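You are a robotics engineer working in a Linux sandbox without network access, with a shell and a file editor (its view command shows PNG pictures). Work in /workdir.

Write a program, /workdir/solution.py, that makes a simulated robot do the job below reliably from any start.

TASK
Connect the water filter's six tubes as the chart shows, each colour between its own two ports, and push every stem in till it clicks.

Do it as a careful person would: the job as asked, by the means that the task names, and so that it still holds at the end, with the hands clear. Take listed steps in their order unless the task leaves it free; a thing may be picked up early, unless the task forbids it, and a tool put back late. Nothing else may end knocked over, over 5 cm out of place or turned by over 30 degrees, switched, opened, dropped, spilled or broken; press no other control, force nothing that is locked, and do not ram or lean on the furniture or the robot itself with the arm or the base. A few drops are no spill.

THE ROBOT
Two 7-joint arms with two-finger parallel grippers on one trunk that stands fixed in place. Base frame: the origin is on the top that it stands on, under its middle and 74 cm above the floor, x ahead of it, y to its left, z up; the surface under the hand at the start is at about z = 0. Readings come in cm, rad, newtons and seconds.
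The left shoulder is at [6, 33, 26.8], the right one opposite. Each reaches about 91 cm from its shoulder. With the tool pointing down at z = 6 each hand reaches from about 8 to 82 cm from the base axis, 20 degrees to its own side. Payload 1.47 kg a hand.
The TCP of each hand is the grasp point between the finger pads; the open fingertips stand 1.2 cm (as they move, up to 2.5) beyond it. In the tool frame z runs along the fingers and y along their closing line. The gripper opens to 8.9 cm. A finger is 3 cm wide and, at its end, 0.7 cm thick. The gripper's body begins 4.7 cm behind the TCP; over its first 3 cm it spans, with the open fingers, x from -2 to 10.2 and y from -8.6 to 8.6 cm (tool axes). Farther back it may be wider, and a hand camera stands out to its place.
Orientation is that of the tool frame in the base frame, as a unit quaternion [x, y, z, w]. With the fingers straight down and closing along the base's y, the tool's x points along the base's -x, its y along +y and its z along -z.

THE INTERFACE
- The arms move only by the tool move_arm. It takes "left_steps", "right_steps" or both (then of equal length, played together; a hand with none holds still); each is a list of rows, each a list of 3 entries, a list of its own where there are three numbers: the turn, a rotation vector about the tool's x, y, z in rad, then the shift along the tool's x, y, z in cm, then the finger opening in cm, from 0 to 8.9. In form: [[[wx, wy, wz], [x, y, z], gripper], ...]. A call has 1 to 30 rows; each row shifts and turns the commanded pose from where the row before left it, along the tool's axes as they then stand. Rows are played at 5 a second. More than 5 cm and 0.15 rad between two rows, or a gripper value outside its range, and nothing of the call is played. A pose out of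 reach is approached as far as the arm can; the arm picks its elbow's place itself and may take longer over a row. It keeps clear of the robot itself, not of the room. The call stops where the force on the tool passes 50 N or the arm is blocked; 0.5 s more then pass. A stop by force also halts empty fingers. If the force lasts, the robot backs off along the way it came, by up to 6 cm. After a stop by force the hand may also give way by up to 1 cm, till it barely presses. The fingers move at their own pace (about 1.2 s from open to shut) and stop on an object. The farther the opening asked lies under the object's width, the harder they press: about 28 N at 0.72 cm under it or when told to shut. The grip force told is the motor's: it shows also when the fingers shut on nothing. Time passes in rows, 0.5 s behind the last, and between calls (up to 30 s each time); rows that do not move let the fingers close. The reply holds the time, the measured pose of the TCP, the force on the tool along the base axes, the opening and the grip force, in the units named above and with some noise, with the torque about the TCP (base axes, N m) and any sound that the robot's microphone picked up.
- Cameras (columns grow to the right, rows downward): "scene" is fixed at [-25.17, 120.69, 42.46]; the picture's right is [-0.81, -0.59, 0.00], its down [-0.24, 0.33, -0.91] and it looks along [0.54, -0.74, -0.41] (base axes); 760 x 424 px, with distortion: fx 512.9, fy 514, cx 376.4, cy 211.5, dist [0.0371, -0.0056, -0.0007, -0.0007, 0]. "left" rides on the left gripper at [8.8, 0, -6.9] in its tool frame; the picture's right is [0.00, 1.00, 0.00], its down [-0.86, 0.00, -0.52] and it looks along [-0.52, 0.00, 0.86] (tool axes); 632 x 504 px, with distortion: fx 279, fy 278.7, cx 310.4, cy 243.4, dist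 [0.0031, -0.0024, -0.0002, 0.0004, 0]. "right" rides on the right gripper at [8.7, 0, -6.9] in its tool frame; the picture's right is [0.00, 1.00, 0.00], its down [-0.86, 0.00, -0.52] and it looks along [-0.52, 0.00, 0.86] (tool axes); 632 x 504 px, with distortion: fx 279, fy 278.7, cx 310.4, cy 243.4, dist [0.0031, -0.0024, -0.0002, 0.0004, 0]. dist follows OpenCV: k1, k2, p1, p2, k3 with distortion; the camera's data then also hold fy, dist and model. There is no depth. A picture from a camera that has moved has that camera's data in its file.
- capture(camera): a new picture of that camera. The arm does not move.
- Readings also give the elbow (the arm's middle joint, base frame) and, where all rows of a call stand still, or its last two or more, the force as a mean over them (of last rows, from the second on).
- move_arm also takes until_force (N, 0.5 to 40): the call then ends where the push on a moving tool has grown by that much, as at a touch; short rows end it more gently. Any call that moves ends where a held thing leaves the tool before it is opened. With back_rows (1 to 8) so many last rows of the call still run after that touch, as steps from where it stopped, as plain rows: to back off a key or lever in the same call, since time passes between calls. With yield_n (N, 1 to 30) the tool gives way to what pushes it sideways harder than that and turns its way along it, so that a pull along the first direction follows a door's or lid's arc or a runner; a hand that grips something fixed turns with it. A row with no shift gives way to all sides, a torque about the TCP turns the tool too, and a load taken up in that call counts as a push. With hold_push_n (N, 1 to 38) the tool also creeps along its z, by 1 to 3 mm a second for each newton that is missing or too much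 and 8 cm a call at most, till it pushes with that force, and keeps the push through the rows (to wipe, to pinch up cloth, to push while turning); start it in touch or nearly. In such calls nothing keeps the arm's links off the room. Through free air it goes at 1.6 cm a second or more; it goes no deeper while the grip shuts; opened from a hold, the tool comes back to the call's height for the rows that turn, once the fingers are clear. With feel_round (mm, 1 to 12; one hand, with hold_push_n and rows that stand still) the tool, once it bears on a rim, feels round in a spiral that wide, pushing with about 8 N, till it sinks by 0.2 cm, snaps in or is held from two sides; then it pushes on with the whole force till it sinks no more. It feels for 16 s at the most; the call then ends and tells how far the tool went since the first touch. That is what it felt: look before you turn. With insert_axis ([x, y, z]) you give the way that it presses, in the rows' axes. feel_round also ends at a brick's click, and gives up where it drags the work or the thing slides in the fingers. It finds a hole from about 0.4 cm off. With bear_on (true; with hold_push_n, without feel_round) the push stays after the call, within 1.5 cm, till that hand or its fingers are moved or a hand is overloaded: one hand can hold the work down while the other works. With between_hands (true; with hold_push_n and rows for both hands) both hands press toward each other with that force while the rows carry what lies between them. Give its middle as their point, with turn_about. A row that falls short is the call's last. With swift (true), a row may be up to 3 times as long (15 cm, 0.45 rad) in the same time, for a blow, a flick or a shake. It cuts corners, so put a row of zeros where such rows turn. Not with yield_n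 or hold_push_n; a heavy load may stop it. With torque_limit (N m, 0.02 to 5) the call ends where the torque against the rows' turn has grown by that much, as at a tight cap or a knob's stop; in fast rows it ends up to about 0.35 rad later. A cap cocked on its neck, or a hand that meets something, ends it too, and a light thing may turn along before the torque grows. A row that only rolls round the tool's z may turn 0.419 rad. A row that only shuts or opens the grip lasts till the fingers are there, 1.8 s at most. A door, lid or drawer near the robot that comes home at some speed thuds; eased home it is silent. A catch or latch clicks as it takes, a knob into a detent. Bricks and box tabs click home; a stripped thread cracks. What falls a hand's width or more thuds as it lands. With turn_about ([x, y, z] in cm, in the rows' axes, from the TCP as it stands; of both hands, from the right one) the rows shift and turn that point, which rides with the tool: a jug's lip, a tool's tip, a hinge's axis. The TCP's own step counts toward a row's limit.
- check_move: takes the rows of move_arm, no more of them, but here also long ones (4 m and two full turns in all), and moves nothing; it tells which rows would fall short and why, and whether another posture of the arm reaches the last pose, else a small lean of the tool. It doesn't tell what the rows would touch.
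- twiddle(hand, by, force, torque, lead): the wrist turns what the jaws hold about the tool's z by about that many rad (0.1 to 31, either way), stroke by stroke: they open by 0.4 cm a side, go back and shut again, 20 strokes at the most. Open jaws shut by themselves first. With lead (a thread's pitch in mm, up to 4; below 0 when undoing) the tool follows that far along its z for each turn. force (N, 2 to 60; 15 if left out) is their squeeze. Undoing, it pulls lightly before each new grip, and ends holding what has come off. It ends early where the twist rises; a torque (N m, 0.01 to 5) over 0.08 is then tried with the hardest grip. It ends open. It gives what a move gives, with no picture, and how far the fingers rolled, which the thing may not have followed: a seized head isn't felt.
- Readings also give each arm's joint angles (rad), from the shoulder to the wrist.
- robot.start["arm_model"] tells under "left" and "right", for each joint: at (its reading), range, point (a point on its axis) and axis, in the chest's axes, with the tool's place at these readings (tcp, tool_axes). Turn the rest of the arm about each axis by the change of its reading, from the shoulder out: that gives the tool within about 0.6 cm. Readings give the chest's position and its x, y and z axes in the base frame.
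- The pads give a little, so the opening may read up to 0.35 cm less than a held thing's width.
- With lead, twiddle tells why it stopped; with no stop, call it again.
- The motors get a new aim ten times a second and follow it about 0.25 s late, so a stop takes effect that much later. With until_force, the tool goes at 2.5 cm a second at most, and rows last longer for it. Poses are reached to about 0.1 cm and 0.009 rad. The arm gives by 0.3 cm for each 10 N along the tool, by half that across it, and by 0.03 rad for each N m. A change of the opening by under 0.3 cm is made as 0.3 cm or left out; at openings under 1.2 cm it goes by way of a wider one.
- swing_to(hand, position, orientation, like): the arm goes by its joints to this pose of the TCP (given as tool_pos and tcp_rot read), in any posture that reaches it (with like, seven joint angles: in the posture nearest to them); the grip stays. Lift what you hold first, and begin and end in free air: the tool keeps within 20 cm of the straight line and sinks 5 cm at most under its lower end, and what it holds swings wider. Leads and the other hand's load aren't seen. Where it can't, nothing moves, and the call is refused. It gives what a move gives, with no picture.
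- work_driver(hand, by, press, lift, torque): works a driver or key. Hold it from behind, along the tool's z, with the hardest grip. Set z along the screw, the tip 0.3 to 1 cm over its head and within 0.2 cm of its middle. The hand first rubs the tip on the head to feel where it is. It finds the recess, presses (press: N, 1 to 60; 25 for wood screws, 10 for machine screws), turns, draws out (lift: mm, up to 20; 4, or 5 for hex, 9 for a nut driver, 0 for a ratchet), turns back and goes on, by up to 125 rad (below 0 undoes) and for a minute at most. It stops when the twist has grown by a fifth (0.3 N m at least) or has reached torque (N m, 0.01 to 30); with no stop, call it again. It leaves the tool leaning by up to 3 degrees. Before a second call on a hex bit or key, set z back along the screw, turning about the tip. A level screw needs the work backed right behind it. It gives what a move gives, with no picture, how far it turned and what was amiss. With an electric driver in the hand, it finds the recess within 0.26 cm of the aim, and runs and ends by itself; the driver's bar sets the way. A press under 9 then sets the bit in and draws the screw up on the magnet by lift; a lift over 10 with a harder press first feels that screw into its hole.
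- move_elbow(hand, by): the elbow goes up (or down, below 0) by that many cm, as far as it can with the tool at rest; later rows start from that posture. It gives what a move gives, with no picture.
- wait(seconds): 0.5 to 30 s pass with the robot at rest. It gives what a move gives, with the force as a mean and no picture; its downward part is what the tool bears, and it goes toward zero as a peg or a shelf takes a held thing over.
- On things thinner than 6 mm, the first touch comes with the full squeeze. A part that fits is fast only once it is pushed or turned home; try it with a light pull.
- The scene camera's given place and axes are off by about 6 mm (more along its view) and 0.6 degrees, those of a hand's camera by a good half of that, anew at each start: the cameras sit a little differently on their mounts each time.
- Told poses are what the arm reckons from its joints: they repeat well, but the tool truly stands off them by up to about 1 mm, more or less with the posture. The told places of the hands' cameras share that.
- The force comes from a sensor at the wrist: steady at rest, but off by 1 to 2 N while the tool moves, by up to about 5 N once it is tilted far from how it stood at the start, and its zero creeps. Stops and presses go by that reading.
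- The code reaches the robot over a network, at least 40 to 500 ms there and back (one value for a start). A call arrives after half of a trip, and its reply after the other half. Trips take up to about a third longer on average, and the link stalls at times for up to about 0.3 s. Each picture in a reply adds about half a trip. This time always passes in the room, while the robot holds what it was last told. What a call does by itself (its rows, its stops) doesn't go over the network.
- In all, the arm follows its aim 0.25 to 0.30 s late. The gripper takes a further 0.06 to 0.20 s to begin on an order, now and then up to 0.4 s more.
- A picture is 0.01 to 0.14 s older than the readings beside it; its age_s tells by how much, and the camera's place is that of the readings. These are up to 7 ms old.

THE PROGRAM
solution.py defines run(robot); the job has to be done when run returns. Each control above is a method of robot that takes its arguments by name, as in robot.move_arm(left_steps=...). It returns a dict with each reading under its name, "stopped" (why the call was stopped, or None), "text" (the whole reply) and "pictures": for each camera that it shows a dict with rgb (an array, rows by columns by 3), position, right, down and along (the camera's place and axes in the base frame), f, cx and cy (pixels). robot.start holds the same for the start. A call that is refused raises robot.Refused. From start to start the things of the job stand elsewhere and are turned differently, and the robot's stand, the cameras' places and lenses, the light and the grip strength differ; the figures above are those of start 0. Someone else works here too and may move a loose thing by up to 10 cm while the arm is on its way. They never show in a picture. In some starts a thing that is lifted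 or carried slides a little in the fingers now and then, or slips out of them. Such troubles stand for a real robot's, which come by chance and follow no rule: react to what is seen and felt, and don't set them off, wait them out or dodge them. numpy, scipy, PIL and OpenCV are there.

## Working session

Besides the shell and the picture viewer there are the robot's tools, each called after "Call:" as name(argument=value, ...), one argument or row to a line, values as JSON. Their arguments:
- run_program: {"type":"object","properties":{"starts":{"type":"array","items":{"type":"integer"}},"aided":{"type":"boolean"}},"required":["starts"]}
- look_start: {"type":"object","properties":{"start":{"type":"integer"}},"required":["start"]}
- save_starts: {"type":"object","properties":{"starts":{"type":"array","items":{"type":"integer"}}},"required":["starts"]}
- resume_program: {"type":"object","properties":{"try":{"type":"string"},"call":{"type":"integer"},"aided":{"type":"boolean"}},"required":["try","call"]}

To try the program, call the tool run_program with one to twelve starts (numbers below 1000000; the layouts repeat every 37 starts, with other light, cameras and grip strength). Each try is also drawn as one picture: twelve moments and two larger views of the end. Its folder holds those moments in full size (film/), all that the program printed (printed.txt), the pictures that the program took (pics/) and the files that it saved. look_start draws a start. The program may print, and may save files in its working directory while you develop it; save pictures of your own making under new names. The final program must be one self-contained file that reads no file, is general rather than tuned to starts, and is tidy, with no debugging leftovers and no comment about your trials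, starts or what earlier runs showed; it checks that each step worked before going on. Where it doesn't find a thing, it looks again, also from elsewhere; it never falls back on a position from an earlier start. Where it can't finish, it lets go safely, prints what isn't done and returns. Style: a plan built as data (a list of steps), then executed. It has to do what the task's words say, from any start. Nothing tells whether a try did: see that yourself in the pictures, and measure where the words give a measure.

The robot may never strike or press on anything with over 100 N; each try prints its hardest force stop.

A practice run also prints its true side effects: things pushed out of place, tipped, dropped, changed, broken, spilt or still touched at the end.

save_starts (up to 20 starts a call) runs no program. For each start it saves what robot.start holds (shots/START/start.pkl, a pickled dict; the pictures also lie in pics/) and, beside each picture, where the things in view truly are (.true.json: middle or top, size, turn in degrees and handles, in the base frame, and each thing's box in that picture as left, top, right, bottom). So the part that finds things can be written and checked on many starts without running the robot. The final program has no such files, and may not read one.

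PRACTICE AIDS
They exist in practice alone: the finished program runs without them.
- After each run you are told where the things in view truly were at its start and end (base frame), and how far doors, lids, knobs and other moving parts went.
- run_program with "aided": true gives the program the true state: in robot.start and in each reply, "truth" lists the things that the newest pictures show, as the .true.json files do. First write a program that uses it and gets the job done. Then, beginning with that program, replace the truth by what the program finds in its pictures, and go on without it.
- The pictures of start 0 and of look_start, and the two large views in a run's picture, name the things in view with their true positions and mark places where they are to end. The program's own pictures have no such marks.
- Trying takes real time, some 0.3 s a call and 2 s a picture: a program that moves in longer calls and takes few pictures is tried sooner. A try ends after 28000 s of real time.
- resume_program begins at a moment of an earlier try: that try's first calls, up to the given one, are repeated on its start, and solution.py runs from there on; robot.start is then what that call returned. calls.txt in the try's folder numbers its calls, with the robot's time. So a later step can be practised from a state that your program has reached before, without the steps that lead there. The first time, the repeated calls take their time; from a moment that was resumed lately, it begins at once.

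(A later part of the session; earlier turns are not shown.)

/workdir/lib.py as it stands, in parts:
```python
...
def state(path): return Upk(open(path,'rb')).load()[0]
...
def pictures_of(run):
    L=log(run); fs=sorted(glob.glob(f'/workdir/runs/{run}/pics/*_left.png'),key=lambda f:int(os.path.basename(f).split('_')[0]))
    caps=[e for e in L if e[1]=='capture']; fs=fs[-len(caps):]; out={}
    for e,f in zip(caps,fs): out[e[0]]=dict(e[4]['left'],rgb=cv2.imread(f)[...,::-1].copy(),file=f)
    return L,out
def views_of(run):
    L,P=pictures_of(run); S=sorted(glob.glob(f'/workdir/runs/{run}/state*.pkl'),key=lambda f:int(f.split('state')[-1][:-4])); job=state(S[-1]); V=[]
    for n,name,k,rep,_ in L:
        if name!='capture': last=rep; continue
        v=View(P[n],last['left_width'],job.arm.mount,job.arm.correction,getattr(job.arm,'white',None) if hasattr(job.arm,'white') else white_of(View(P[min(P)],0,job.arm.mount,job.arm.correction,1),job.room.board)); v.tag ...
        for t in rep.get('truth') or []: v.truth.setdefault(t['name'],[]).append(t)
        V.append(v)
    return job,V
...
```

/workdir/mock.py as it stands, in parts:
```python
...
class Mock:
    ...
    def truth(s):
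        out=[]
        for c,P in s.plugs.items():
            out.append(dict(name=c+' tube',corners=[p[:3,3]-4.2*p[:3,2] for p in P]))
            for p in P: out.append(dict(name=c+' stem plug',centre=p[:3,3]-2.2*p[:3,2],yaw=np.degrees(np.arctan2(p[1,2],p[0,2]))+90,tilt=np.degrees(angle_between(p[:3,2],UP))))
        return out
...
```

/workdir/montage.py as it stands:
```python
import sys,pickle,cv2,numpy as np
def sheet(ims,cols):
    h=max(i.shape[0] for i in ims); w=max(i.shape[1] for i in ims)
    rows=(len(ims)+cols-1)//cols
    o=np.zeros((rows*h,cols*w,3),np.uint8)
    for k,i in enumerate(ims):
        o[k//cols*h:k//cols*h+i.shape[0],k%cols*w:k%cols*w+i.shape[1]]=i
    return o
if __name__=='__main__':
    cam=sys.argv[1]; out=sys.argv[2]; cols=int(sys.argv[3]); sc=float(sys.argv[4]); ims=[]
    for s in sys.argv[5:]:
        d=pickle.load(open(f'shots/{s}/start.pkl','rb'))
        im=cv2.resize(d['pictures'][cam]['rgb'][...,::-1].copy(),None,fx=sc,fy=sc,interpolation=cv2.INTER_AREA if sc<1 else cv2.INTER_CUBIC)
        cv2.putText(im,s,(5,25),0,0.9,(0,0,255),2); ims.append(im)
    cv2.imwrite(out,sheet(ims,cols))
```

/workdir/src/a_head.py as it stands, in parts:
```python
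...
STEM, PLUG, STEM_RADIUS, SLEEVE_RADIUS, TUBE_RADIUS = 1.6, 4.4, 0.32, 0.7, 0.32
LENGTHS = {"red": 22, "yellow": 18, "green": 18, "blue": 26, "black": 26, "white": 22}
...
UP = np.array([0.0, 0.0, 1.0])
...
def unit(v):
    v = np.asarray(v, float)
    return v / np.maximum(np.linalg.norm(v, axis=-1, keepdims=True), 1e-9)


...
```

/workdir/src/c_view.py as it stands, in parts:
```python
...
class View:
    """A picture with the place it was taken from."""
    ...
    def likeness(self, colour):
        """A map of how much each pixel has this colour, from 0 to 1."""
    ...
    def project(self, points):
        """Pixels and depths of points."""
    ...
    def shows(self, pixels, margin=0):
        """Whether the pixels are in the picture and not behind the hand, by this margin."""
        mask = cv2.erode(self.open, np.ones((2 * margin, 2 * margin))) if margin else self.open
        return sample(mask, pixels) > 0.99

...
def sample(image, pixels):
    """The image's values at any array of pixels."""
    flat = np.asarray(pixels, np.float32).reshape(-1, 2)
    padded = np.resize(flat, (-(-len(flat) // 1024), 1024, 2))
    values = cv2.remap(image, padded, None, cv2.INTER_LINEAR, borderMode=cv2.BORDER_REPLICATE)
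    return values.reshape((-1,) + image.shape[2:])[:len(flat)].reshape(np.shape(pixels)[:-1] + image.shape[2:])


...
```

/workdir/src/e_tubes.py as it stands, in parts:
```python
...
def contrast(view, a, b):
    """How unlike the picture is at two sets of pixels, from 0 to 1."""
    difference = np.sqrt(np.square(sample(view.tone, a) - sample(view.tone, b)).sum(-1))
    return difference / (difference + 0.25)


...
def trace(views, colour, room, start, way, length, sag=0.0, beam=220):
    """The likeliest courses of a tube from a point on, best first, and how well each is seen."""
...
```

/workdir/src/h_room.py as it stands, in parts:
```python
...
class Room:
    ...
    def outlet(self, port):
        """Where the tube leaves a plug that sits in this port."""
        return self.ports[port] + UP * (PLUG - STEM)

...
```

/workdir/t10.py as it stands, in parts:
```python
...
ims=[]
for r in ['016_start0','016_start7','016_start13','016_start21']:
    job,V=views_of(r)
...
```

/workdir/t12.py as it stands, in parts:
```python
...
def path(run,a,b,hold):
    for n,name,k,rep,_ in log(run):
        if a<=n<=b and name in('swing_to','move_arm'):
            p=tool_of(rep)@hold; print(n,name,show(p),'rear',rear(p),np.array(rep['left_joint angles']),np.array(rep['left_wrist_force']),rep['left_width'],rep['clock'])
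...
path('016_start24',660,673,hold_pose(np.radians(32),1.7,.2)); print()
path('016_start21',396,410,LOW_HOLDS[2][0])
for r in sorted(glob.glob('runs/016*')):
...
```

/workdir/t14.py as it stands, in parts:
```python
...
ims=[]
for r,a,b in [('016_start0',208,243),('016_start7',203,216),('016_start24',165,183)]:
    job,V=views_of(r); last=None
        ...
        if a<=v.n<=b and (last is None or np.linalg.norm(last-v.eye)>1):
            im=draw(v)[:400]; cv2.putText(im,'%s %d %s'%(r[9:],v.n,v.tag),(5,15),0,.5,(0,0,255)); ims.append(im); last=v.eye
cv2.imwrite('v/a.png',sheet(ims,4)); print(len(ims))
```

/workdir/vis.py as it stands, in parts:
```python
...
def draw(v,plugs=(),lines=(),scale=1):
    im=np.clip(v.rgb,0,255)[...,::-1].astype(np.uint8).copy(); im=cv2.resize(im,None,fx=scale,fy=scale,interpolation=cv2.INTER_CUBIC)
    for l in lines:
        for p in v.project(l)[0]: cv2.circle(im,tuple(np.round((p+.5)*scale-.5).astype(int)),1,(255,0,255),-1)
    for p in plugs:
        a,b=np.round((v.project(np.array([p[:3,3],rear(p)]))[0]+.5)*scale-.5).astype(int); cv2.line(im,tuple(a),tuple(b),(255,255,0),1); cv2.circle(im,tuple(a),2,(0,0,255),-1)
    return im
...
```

View /workdir/v/a.png

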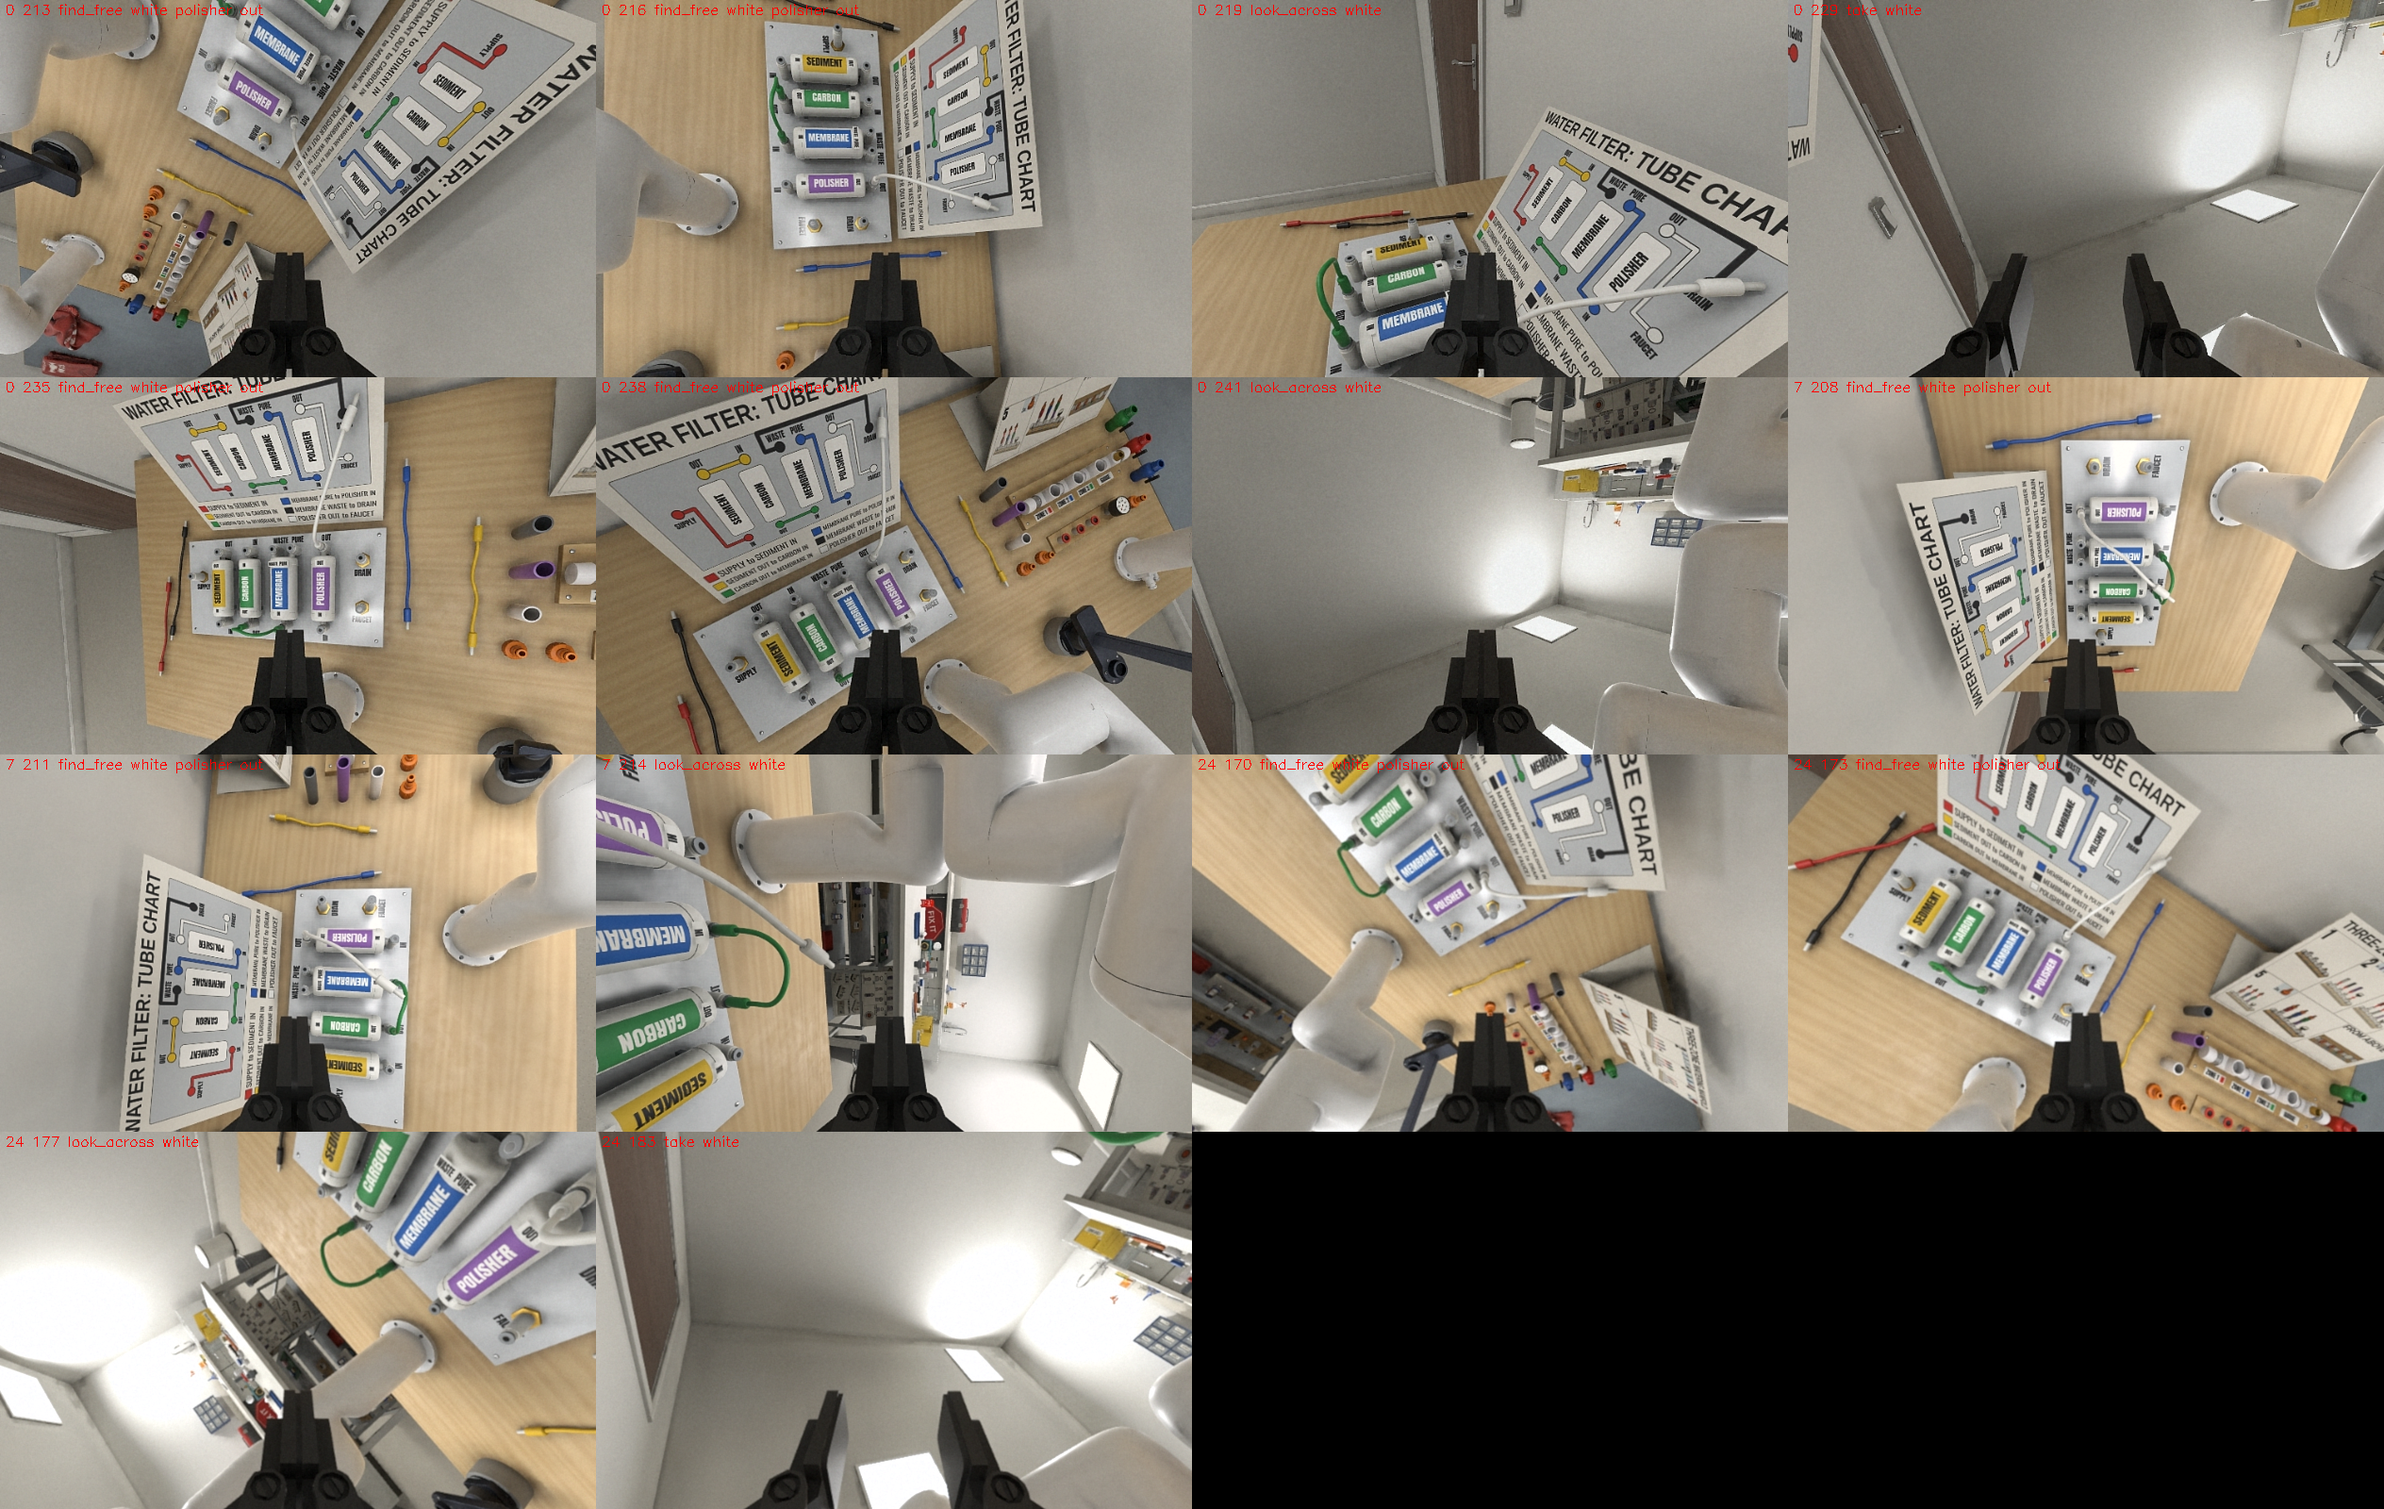

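```bash
cd /workdir; cat > t15.py <<'EOF'
from vis import *
job,V=views_of('016_start0')
for v in V:
    if v.n in (213,216,219): 
        print(v.n,[ (k,[{a:b for a,b in t.items() if a not in('name','box')} for t in x]) for k,x in v.truth.items() if 'white' in k])
print(V[-1].truth['red stem plug'], V[-1].truth['blue stem plug'])
print(V[-1].truth.keys())
ims=[]
for r,a,b in [('016_start1',117,140),('016_start21',158,172),('016_start35',114,132)]:
    job,V=views_of(r); last=None
    for v in V:
        if a<=v.n<=b and (last is None or np.linalg.norm(last-v.eye)>1):
            im=draw(v)[:380]; cv2.putText(im,'%s %d %s'%(r[9:],v.n,v.tag),(5,15),0,.5,(0,0,255)); ims.append(im); last=v.eye
cv2.imwrite('v/a.png',sheet(ims[:3]+ims[-7:],4)); print(len(ims))
EOF
python3 t15.py; grep -A12 "white polisher out faucet at call 117" runs/016_start1/notes.txt | cut -c1-150;  grep -A6 "white polisher out faucet at call 158" runs/016_start21/notes.txt | cut -c1-150
```

```text
213 [('white tube', [{'centre': [45.0, 32.5, 16.4], 'corners': [[39.9, 35.4, 8.8], [53.4, 28.5, 20.8], [53.4, 28.5, 20.8], [39.9, 35.4, 8.8]], 'top_z': 20.8}])]
216 [('white tube', [{'centre': [45.0, 32.5, 16.4], 'corners': [[39.9, 35.4, 8.8], [53.4, 28.5, 20.8], [53.4, 28.5, 20.8], [39.9, 35.4, 8.8]], 'top_z': 20.8}])]
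219 [('white tube', [{'centre': [45.0, 32.5, 16.4], 'corners': [[39.9, 35.4, 8.8], [53.4, 28.5, 20.8], [53.4, 28.5, 20.8], [39.9, 35.4, 8.8]], 'top_z': 20.8}])]
[{'name': 'red stem plug', 'centre': [34.2, 68.5, 6.8], 'size': [1.4, 1.4, 4.4], 'yaw': -39.0, 'tilt': 1, 'foot_top_z': [4.6, 9.0]}, {'name': 'red stem plug', 'centre': [22.6, 60.5, 7.0], 'size': [1.4, 1.4, 4.4], 'yaw': -119.0, 'tilt': 1, 'foot_top_z': [4.7, 9.2]}] [{'name': 'blue stem plug', 'centre': [39.7, 42.1, 6.8], 'size': [1.4, 1.4, 4.4], 'yaw': -34.0, 'tilt': 2, 'foot_top_z': [4.6, 9.0]}, {'name': 'blue stem plug', 'centre': [22.6, 35.4, 6.8], 'size': [1.4, 1.4, 4.4], 'yaw': -6.0, 'tilt': 1, 'foot_top_z': [4.6, 9.0]}]
dict_keys(['red tube', 'red stem plug', 'yellow tube', 'yellow stem plug', 'green tube', 'green stem plug', 'blue tube', 'blue stem plug', 'black tube', 'black stem plug', 'white tube'])
14
== plug_in white polisher out faucet at call 117 clock 179.50 real 478.83
    candidate white <[25.26 13.1   0.82] z az-14 pol90 x az-14> 0.62 0.09 0.11 0.21
    candidate white <[11.68 33.77  0.3 ] z az77 pol104 x az77> 0.58 0.30 0.29 0.35
    candidate white <[42.83  8.24  0.78] z az166 pol89 x az-14> 0.65 0.25 0.18 0.27
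    candidate white <[12.32 32.33  1.27] z az-66 pol85 x az114> 0.50 0.15 0.22 0.28
    candidate white <[44.13 24.57 -0.58] z az35 pol140 x az30> 0.44 0.36 0.38 0.39
    candidate white <[42.87  8.24  0.79] z az166 pol89 x az-14> 0.65 0.23 0.16 0.25
    candidate white <[25.36 13.09  0.83] z az-14 pol90 x az-14> 0.61 0.10 0.11 0.21
    candidate white <[18.01 24.54 -0.55] z az147 pol138 x az150> 0.40 0.38 0.32 0.36
    candidate white <[39.56  9.58  0.8 ] z az-10 pol89 x az170> 0.39 0.11 0.37 0.34
    candidate white <[44.07 24.3  -0.59] z az32 pol145 x az30> 0.41 0.25 0.29 0.31
    candidate yellow <[ 7.74 15.32  0.81] z az165 pol88 x az-15> 0.59 0.60 0.64 0.62
    candidate blue <[18.4  18.9   0.84] z az-177 pol87 x az3> 0.67 0.67 0.78 0.72
== plug_in white polisher out faucet at call 158 clock 245.40 real 718.97
    candidate white <[45.6  15.69  0.91] z az-174 pol88 x az6> 0.67 0.14 0.16 0.26
    candidate white <[12.47 32.46  1.11] z az-65 pol88 x az115> 0.54 0.17 0.20 0.27
    candidate white <[27.55 14.05  1.38] z az6 pol81 x az167> 0.63 0.30 0.10 0.21
    candidate white <[39.69 15.67  0.67] z az-180 pol90 x az-180> 0.39 0.17 0.21 0.25
    candidate white <[25.94 13.97  0.85] z az-179 pol89 x az1> 0.42 0.70 0.59 0.56
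    candidate yellow <[22.59  6.09  0.8 ] z az-171 pol88 x az9> 0.64 0.63 0.68 0.66
```

View /workdir/v/a.png

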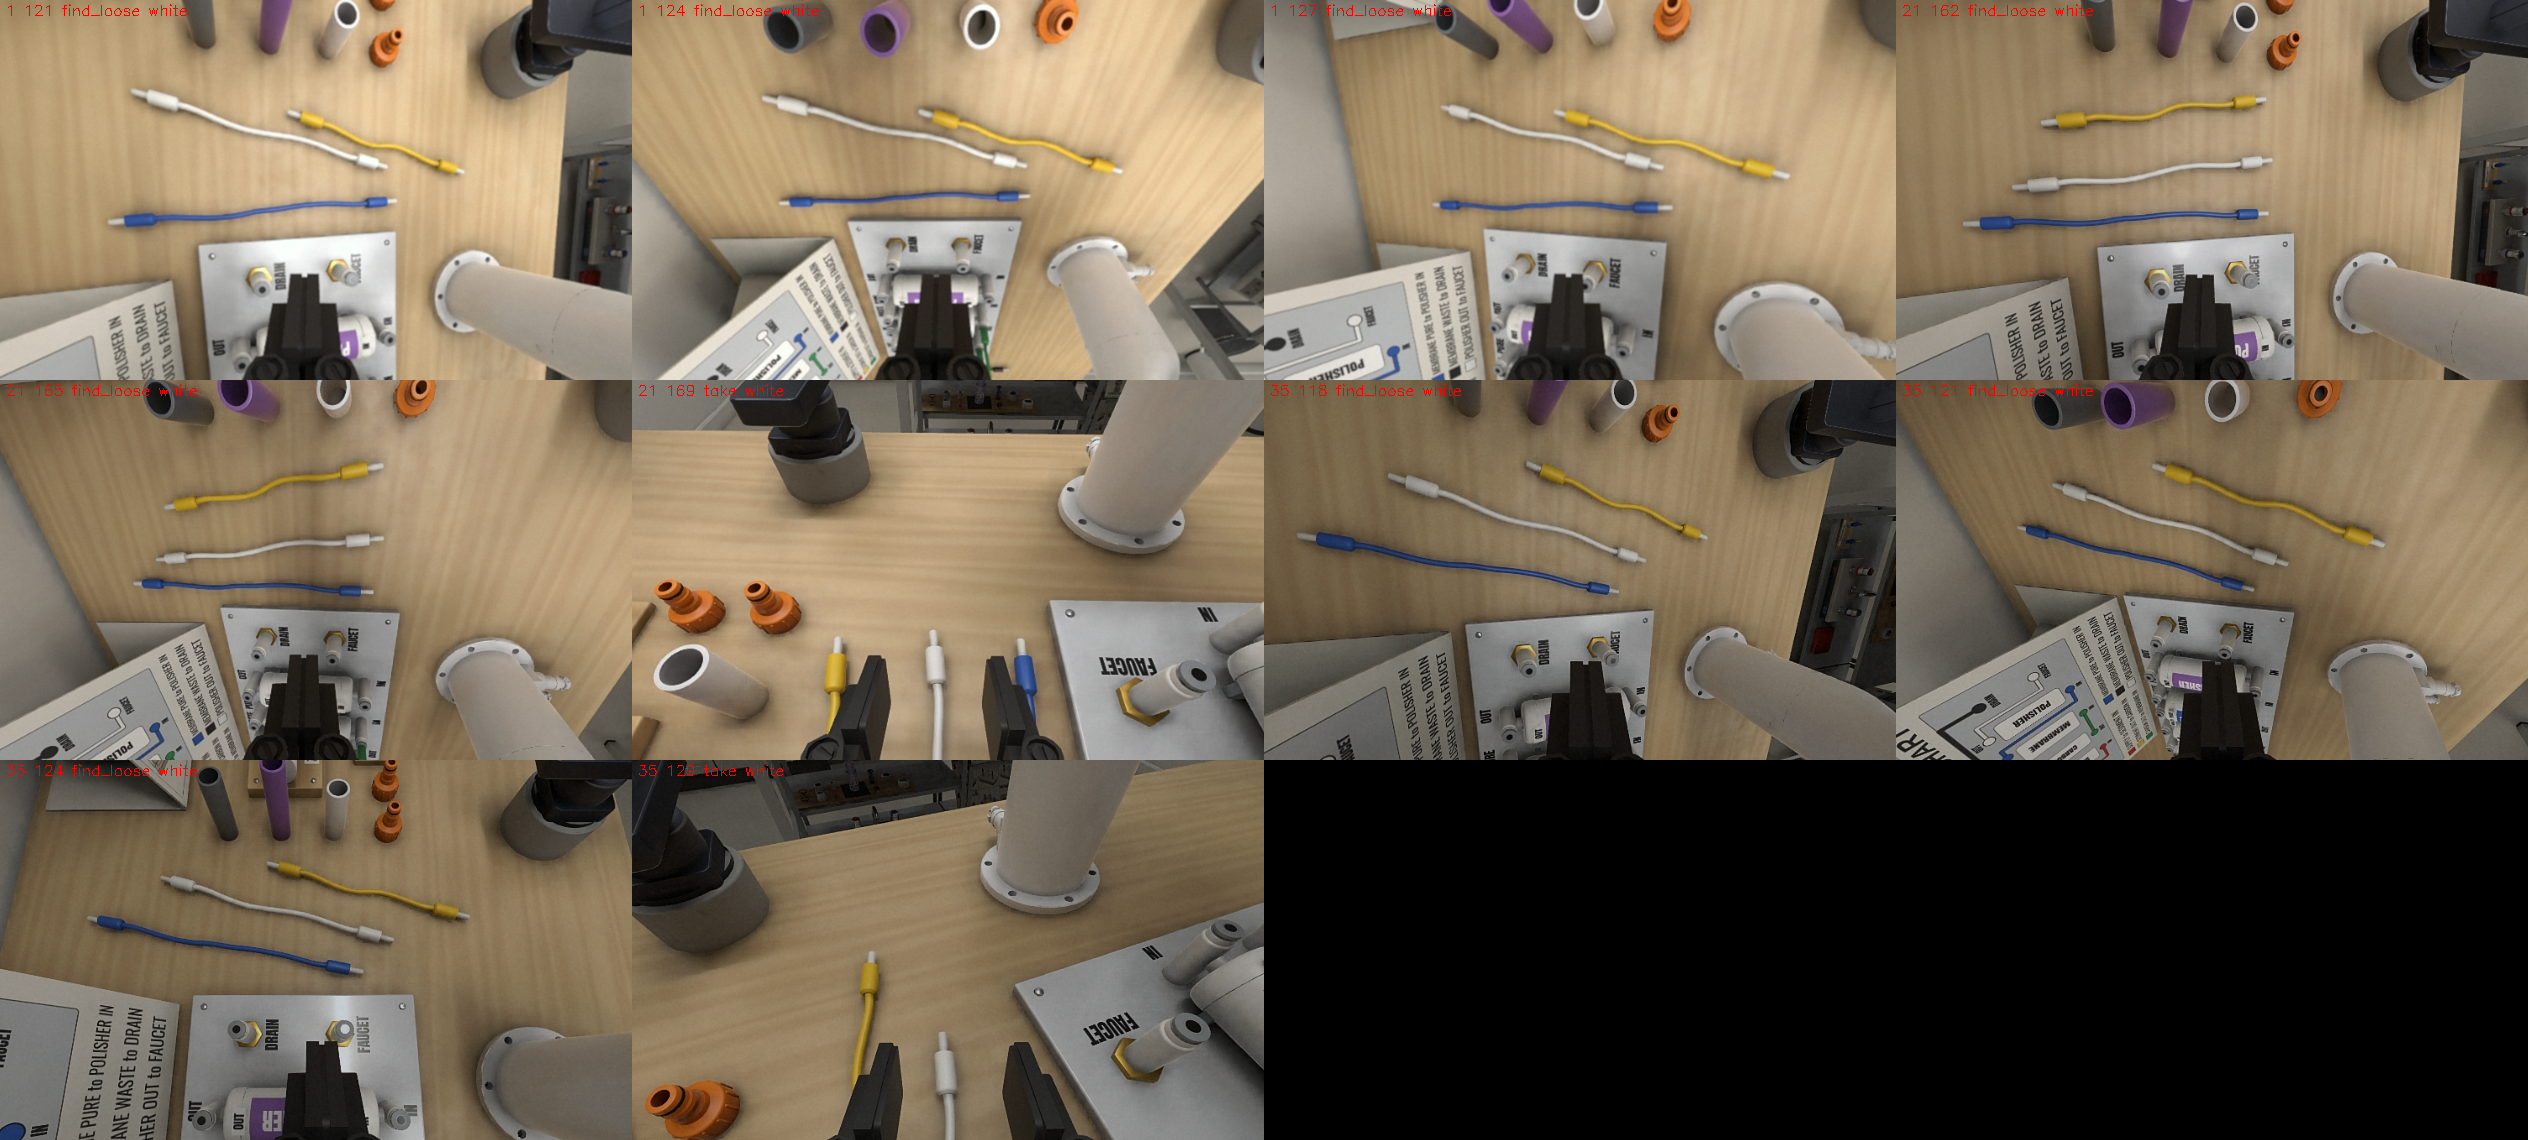

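```bash
cd /workdir; free -g | head -2; cp -r src src_old2; cat > ds.py <<'EOF'
# data sets of logged pictures, kept small (raw pictures; Views are built on demand)
from vis import *
import re
def build(run):
    L,P=pictures_of(run); S=sorted(glob.glob(f'/workdir/runs/{run}/state*.pkl'),key=lambda f:int(f.split('state')[-1][:-4])); J=[(int(f.split('state')[-1][:-4]),f) for f in S]
    job=state(S[-1]); groups=[]; prev=None
    for n,name,k,rep,_ in L:
        if k['tag']!=prev: groups.append(dict(run=run,tag=k['tag'],views=[],state=[f for m,f in J if m<n][-1:] )); prev=k['tag']
        if name!='capture': last=rep; continue
        t={}
        for x in rep.get('truth') or []: t.setdefault(x['name'],[]).append(x)
        pic=dict(P[n]); pic.pop('rgb')
        groups[-1]['views'].append(dict(n=n,pic=pic,width=last['left_width'],truth=t,clock=last['clock'],cal=(job.arm.mount,job.arm.correction,job.arm.white)))
    return [g for g in groups if g['views'] and g['tag']]
def mk(d):
    v=View(dict(d['pic'],rgb=cv2.imread(d['pic']['file'])[...,::-1].copy()),d['width'],*d['cal']); v.n=d['n']; v.truth=d['truth']; v.clock=d['clock']; return v
def groups(prefix,runs='01[6-9]*'):
    G=[]
    for r in sorted(glob.glob('/workdir/runs/'+runs)):
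        f=r+'/groups.pkl'
        if not os.path.exists(f): pickle.dump(build(os.path.basename(r)),open(f,'wb'))
        gs=pickle.load(open(f,'rb'))
        for i,g in enumerate(gs): g['before']=gs[max(0,i-2):i]; g['after']=gs[i+1:i+4]
        G+=[g for g in gs if g['tag'].startswith(prefix)]
    return G
def ends(views,c):
    for v in views[::-1]:
        if c+' tube' in v.truth:
            k=np.array(v.truth[c+' tube'][0]['corners']); return np.array([k[0],k[np.argmax(np.linalg.norm(k-k[0],axis=1))]])
def pmap(f,xs):
    import multiprocessing as mp; cv2.setNumThreads(1)
    with mp.Pool(2) as p: return p.map(f,xs,chunksize=1)
if __name__=='__main__':
    import collections; print(collections.Counter(' '.join(g['tag'].split()[:2]) for g in groups('')))
EOF
export OMP_NUM_THREADS=1 OPENBLAS_NUM_THREADS=1; time python3 ds.py
```

```text
               total        used        free      shared  buff/cache   available
Mem:               3           0           3           0           0           3
Counter({'take white': 29, 'insert membrane': 28, 'take yellow': 27, 'take blue': 23, 'take green': 22, 'insert carbon': 22, 'insert polisher': 22, 'insert sediment': 22, 'find_loose white': 21, 'take red': 21, 'take black': 20, 'find_loose yellow': 15, 'find_free yellow': 15, 'find_loose blue': 13, 'find_free black': 13, 'find_free green': 12, 'look_across green': 12, 'find_free white': 12, 'look_across white': 12, 'look_across yellow': 12, 'find_free red': 12, 'look_across red': 12, 'look_across black': 11, 'find_loose green': 10, 'find_free blue': 10, 'look_across blue': 10, 'find_loose black': 10, 'insert drain': 10, 'find_loose red': 10, 'insert supply': 10, 'insert faucet': 9})
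real	0m13.886s
user	0m12.976s
sys	0m0.726s
```

```bash
cd /workdir; cat > t16.py <<'EOF'
from ds import *
import lib
def grain(view):
    if 'grain' not in view.maps:
        gx,gy=[cv2.Sobel(view.tone,cv2.CV_32F,*d,scale=1/8) for d in((1,0),(0,1))]
        J=cv2.GaussianBlur(np.stack([(gx*gx).sum(2),(gy*gy).sum(2),(gx*gy).sum(2)],-1),(0,0),SG)
        tr=J[...,0]+J[...,1]; view.noise=np.percentile(tr[view.open>0],25)
        view.maps['grain']=np.stack([J[...,0]-J[...,1],2*J[...,2]],-1)/(tr+EPS)[...,None]
    return view.maps['grain']
def aligned(view,px,n):
    g=sample(grain(view),px); return g[...,0]*(n[...,0]**2-n[...,1]**2)+g[...,1]*2*n[...,0]*n[...,1]
SG,EPS=0.8,0.0006
old=lib.tube_evidence
def make(mode):
  def ev(view,colour,middles,ways):
    centre,_=view.project(middles)
    edge=view.project(middles+TUBE_RADIUS*unit(np.cross(ways,middles-view.eye)))[0]-centre
    run=unit(view.project(middles+0.2*ways)[0]-centre); n=np.stack([-run[:,1],run[:,0]],1)
    edge=n*np.abs((edge*n).sum(1,keepdims=True))
    flank=1.2*edge+1.6*n
    a,b=contrast(view,centre,centre+flank),contrast(view,centre,centre-flank)
    A,B=[np.clip(aligned(view,centre+s*edge,n),0,1) for s in(1,-1)]
    like=sample(view.likeness(colour),centre)
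    if mode==1: e=like*np.minimum(a,b)*(A+B)/2
    if mode==2: e=like*np.sqrt(np.minimum(a,b))*((A+B)/2)**2
    if mode==3: e=like*np.sqrt(a*b*A*B)
    if mode>=4:
        back,fore=[view.project(middles+s*0.4*ways)[0] for s in(-1,1)]
        smooth=1-contrast(view,back,fore)
        e=like*np.sqrt(a*b)*(A+B)/2*(smooth if mode==4 else smooth**2)
    return np.where(view.shows(centre),e,UN)
  return ev
UN=0.2
def one(g):
    _,c,*port=g['tag'].split(); port=' '.join(port); job=state(g['state'][0]); room=job.room
    V=[mk(d) for d in g['views'][:3]]; E=ends(V,c); out=[]
    if E is None: return None
    e=E[np.argmax(np.linalg.norm(E-room.outlet(port),axis=1))]
    for mode in MODES:
        lib.tube_evidence=make(mode) if mode else old
        lines,seen=trace(V,c,room,room.outlet(port),UP,LENGTHS[c])
        nul=max(trace(V,c,room,room.outlet(port)+d,UP,LENGTHS[c],beam=100)[1][0] for d in([-7,-3,0],)) if c=='white' else 0
        out.append((np.linalg.norm(lines[0,-1]-e),seen[0],nul))
    return g['run'][9:],c,len(V),g['views'][0]['n'],out
MODES=[0,1,2,3,4,5]
if __name__=='__main__':
  for r in pmap(one,groups('find_free')):
    if r and (r[1]=='white' or max(o[0] for o in r[4])>1.2): print('%-8s %-6s %d %3d'%r[:4],' | '.join('%4.1f %.2f %.2f'%o for o in r[4]))
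EOF
export OMP_NUM_THREADS=1 OPENBLAS_NUM_THREADS=1; time python3 t16.py
```

```text
0        white  2 213 22.2 0.61 0.49 |  1.0 0.40 0.30 |  1.2 0.41 0.28 |  1.3 0.41 0.27 |  0.7 0.39 0.27 |  0.7 0.34 0.26
0        white  2 235 22.3 0.61 0.50 |  0.9 0.43 0.32 |  0.5 0.43 0.29 |  0.7 0.44 0.28 |  0.5 0.41 0.27 |  0.5 0.37 0.26
0        blue   3 327  1.2 0.62 0.00 |  1.5 0.48 0.00 |  1.3 0.46 0.00 |  1.3 0.46 0.00 |  1.3 0.42 0.00 |  1.5 0.35 0.00
0        yellow 3 510  3.4 0.25 0.00 |  3.5 0.19 0.00 |  3.7 0.17 0.00 |  3.3 0.18 0.00 | 10.0 0.15 0.00 | 10.4 0.14 0.00
0        black  3 568  1.3 0.68 0.00 |  1.3 0.56 0.00 |  1.4 0.53 0.00 |  1.3 0.53 0.00 |  1.2 0.45 0.00 |  1.0 0.37 0.00
0        black  3 598  3.3 0.57 0.00 |  3.3 0.44 0.00 |  3.0 0.42 0.00 |  3.3 0.44 0.00 |  3.5 0.35 0.00 |  2.9 0.29 0.00
0        red    2 648  4.7 0.80 0.00 |  5.3 0.61 0.00 |  5.2 0.58 0.00 |  5.3 0.64 0.00 |  3.7 0.54 0.00 |  5.4 0.46 0.00
1        blue   2 282  1.9 0.62 0.00 |  2.1 0.50 0.00 |  1.6 0.49 0.00 |  2.4 0.48 0.00 |  1.9 0.44 0.00 |  2.2 0.35 0.00
1        yellow 2 373  0.7 0.78 0.00 |  1.6 0.63 0.00 |  1.5 0.60 0.00 |  0.9 0.63 0.00 |  0.7 0.52 0.00 |  0.6 0.43 0.00
1        red    2 538  3.1 0.75 0.00 |  2.7 0.58 0.00 |  0.9 0.48 0.00 |  1.0 0.59 0.00 |  2.5 0.51 0.00 |  4.9 0.44 0.00
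13       white  3 254  1.0 0.52 0.39 |  0.6 0.41 0.22 |  0.6 0.45 0.21 |  0.4 0.44 0.21 |  0.7 0.38 0.21 |  0.7 0.37 0.19
13       blue   2 373  1.3 0.55 0.00 |  1.2 0.42 0.00 |  1.9 0.40 0.00 |  1.0 0.42 0.00 |  1.1 0.37 0.00 |  1.2 0.32 0.00
2        green  2  75 11.8 0.81 0.00 | 12.1 0.66 0.00 | 12.0 0.65 0.00 | 12.1 0.65 0.00 | 12.0 0.58 0.00 | 12.0 0.51 0.00
2        white  2 219  0.9 0.60 0.44 |  0.7 0.45 0.29 |  0.7 0.49 0.30 |  0.8 0.48 0.30 |  0.7 0.45 0.29 |  0.7 0.42 0.28
2        blue   2 332  0.8 0.64 0.00 |  0.8 0.51 0.00 |  0.8 0.47 0.00 |  0.9 0.49 0.00 |  1.5 0.42 0.00 |  1.1 0.37 0.00
2        yellow 3 487  4.9 0.27 0.00 |  5.3 0.16 0.00 |  8.4 0.15 0.00 |  5.3 0.16 0.00 |  8.8 0.15 0.00 |  9.1 0.14 0.00
2        black  2 544  1.1 0.64 0.00 |  1.2 0.53 0.00 |  0.8 0.54 0.00 |  1.2 0.51 0.00 |  1.1 0.45 0.00 |  0.9 0.38 0.00
2        red    3 632  1.6 0.70 0.00 |  1.9 0.56 0.00 |  1.9 0.51 0.00 |  0.9 0.53 0.00 |  1.2 0.48 0.00 |  1.3 0.42 0.00
21       blue   2 279  1.6 0.71 0.00 |  1.9 0.57 0.00 |  1.6 0.55 0.00 |  1.5 0.57 0.00 |  0.2 0.50 0.00 |  1.2 0.42 0.00
21       yellow 2 408  0.7 0.80 0.00 |  0.8 0.67 0.00 |  0.8 0.65 0.00 |  0.6 0.69 0.00 |  0.8 0.54 0.00 |  8.4 0.46 0.00
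21       yellow 3 478  5.9 0.28 0.00 |  6.8 0.18 0.00 |  5.8 0.16 0.00 |  5.2 0.17 0.00 |  5.8 0.16 0.00 |  8.3 0.14 0.00
21       black  2 533  0.5 0.72 0.00 |  1.3 0.57 0.00 |  1.8 0.54 0.00 |  2.8 0.55 0.00 |  1.2 0.47 0.00 |  1.0 0.38 0.00
21       red    2 619  2.1 0.74 0.00 |  2.1 0.55 0.00 |  1.4 0.51 0.00 |  1.6 0.54 0.00 |  1.4 0.48 0.00 |  1.3 0.41 0.00
24       white  2 170 23.0 0.60 0.47 |  1.4 0.46 0.25 |  1.4 0.49 0.23 |  1.5 0.48 0.28 |  0.6 0.46 0.27 |  0.6 0.42 0.25
24       white  2 188 22.5 0.57 0.48 |  0.5 0.42 0.31 |  2.2 0.43 0.31 |  0.5 0.45 0.31 |  0.5 0.40 0.30 |  0.4 0.38 0.29
24       yellow 2 400  6.8 0.75 0.00 |  6.8 0.65 0.00 |  6.8 0.61 0.00 |  6.8 0.65 0.00 |  6.9 0.54 0.00 |  6.8 0.46 0.00
24       yellow 3 463  0.9 0.61 0.00 |  1.6 0.47 0.00 |  1.6 0.45 0.00 |  0.8 0.47 0.00 |  1.4 0.41 0.00 |  1.8 0.35 0.00
24       black  2 547  1.8 0.64 0.00 |  1.5 0.56 0.00 |  1.2 0.53 0.00 |  1.7 0.55 0.00 |  1.6 0.45 0.00 |  1.4 0.37 0.00
24       red    2 677  1.4 0.68 0.00 |  0.8 0.58 0.00 |  1.6 0.58 0.00 |  0.7 0.59 0.00 |  0.9 0.47 0.00 |  0.9 0.38 0.00
35       white  2 187 16.6 0.55 0.53 |  0.6 0.42 0.29 |  0.5 0.46 0.28 |  0.5 0.46 0.28 |  0.8 0.43 0.28 |  0.9 0.39 0.27
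35       blue   2 273  0.5 0.73 0.00 |  0.8 0.57 0.00 |  0.9 0.53 0.00 |  1.3 0.57 0.00 |  0.8 0.49 0.00 |  1.0 0.41 0.00
35       yellow 2 357  7.5 0.79 0.00 |  7.5 0.64 0.00 |  7.5 0.62 0.00 |  7.5 0.64 0.00 |  7.5 0.54 0.00 |  7.5 0.44 0.00
35       black  3 441  0.9 0.66 0.00 |  0.4 0.52 0.00 |  2.0 0.49 0.00 |  1.1 0.50 0.00 |  1.1 0.44 0.00 |  0.7 0.36 0.00
5        green  2  86  1.4 0.80 0.00 |  1.4 0.69 0.00 |  1.4 0.66 0.00 |  1.4 0.65 0.00 |  1.4 0.58 0.00 |  1.4 0.54 0.00
5        white  2 220 24.1 0.59 0.42 |  1.2 0.44 0.24 |  1.4 0.48 0.23 |  1.1 0.48 0.25 |  0.8 0.44 0.26 |  1.3 0.39 0.23
5        white  2 235  0.9 0.61 0.50 |  0.7 0.52 0.31 |  1.5 0.55 0.30 |  1.4 0.54 0.32 |  0.8 0.49 0.26 |  0.8 0.44 0.22
5        blue   2 318  1.8 0.58 0.00 |  1.4 0.46 0.00 |  1.4 0.46 0.00 |  1.2 0.47 0.00 |  1.3 0.42 0.00 |  1.4 0.36 0.00
5        yellow 2 426  7.5 0.75 0.00 |  7.5 0.62 0.00 |  7.5 0.60 0.00 |  7.5 0.60 0.00 |  7.5 0.53 0.00 |  7.5 0.46 0.00
5        black  2 515  4.7 0.61 0.00 |  4.8 0.53 0.00 |  5.9 0.53 0.00 |  5.3 0.52 0.00 |  6.8 0.46 0.00 |  6.8 0.39 0.00
5        black  2 524  1.5 0.53 0.00 |  1.1 0.45 0.00 |  1.1 0.45 0.00 |  1.0 0.46 0.00 |  0.9 0.36 0.00 |  0.8 0.29 0.00
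7        white  2 208  5.7 0.54 0.51 |  5.7 0.37 0.31 | 16.8 0.35 0.29 |  6.6 0.40 0.31 |  6.4 0.38 0.27 |  6.7 0.34 0.25
7        white  2 222  1.2 0.55 0.50 |  0.9 0.37 0.27 | 14.2 0.36 0.28 | 13.6 0.35 0.28 |  0.8 0.36 0.27 |  0.8 0.33 0.25
7        blue   2 304 25.9 0.67 0.00 |  2.7 0.53 0.00 |  1.5 0.51 0.00 |  1.8 0.53 0.00 | 26.1 0.47 0.00 | 26.3 0.43 0.00
7        black  2 501  1.2 0.70 0.00 |  2.7 0.60 0.00 |  1.2 0.59 0.00 |  1.8 0.58 0.00 |  0.9 0.52 0.00 |  1.5 0.43 0.00
7        red    2 592  3.4 0.83 0.00 |  3.3 0.73 0.00 |  4.3 0.73 0.00 |  3.0 0.73 0.00 |  3.7 0.61 0.00 |  3.7 0.50 0.00
9        white  2 249 24.8 0.58 0.44 |  2.0 0.45 0.25 |  1.3 0.45 0.27 |  1.4 0.44 0.27 |  1.5 0.43 0.26 |  1.3 0.39 0.24
9        blue   2 336  2.4 0.53 0.00 |  2.4 0.42 0.00 |  2.4 0.42 0.00 |  2.7 0.43 0.00 |  2.9 0.37 0.00 |  2.8 0.33 0.00
9        yellow 2 444  7.6 0.77 0.00 |  7.6 0.66 0.00 |  7.5 0.63 0.00 |  7.5 0.63 0.00 |  7.5 0.57 0.00 |  7.5 0.49 0.00
real	0m23.085s
user	0m43.340s
sys	0m1.848s
```

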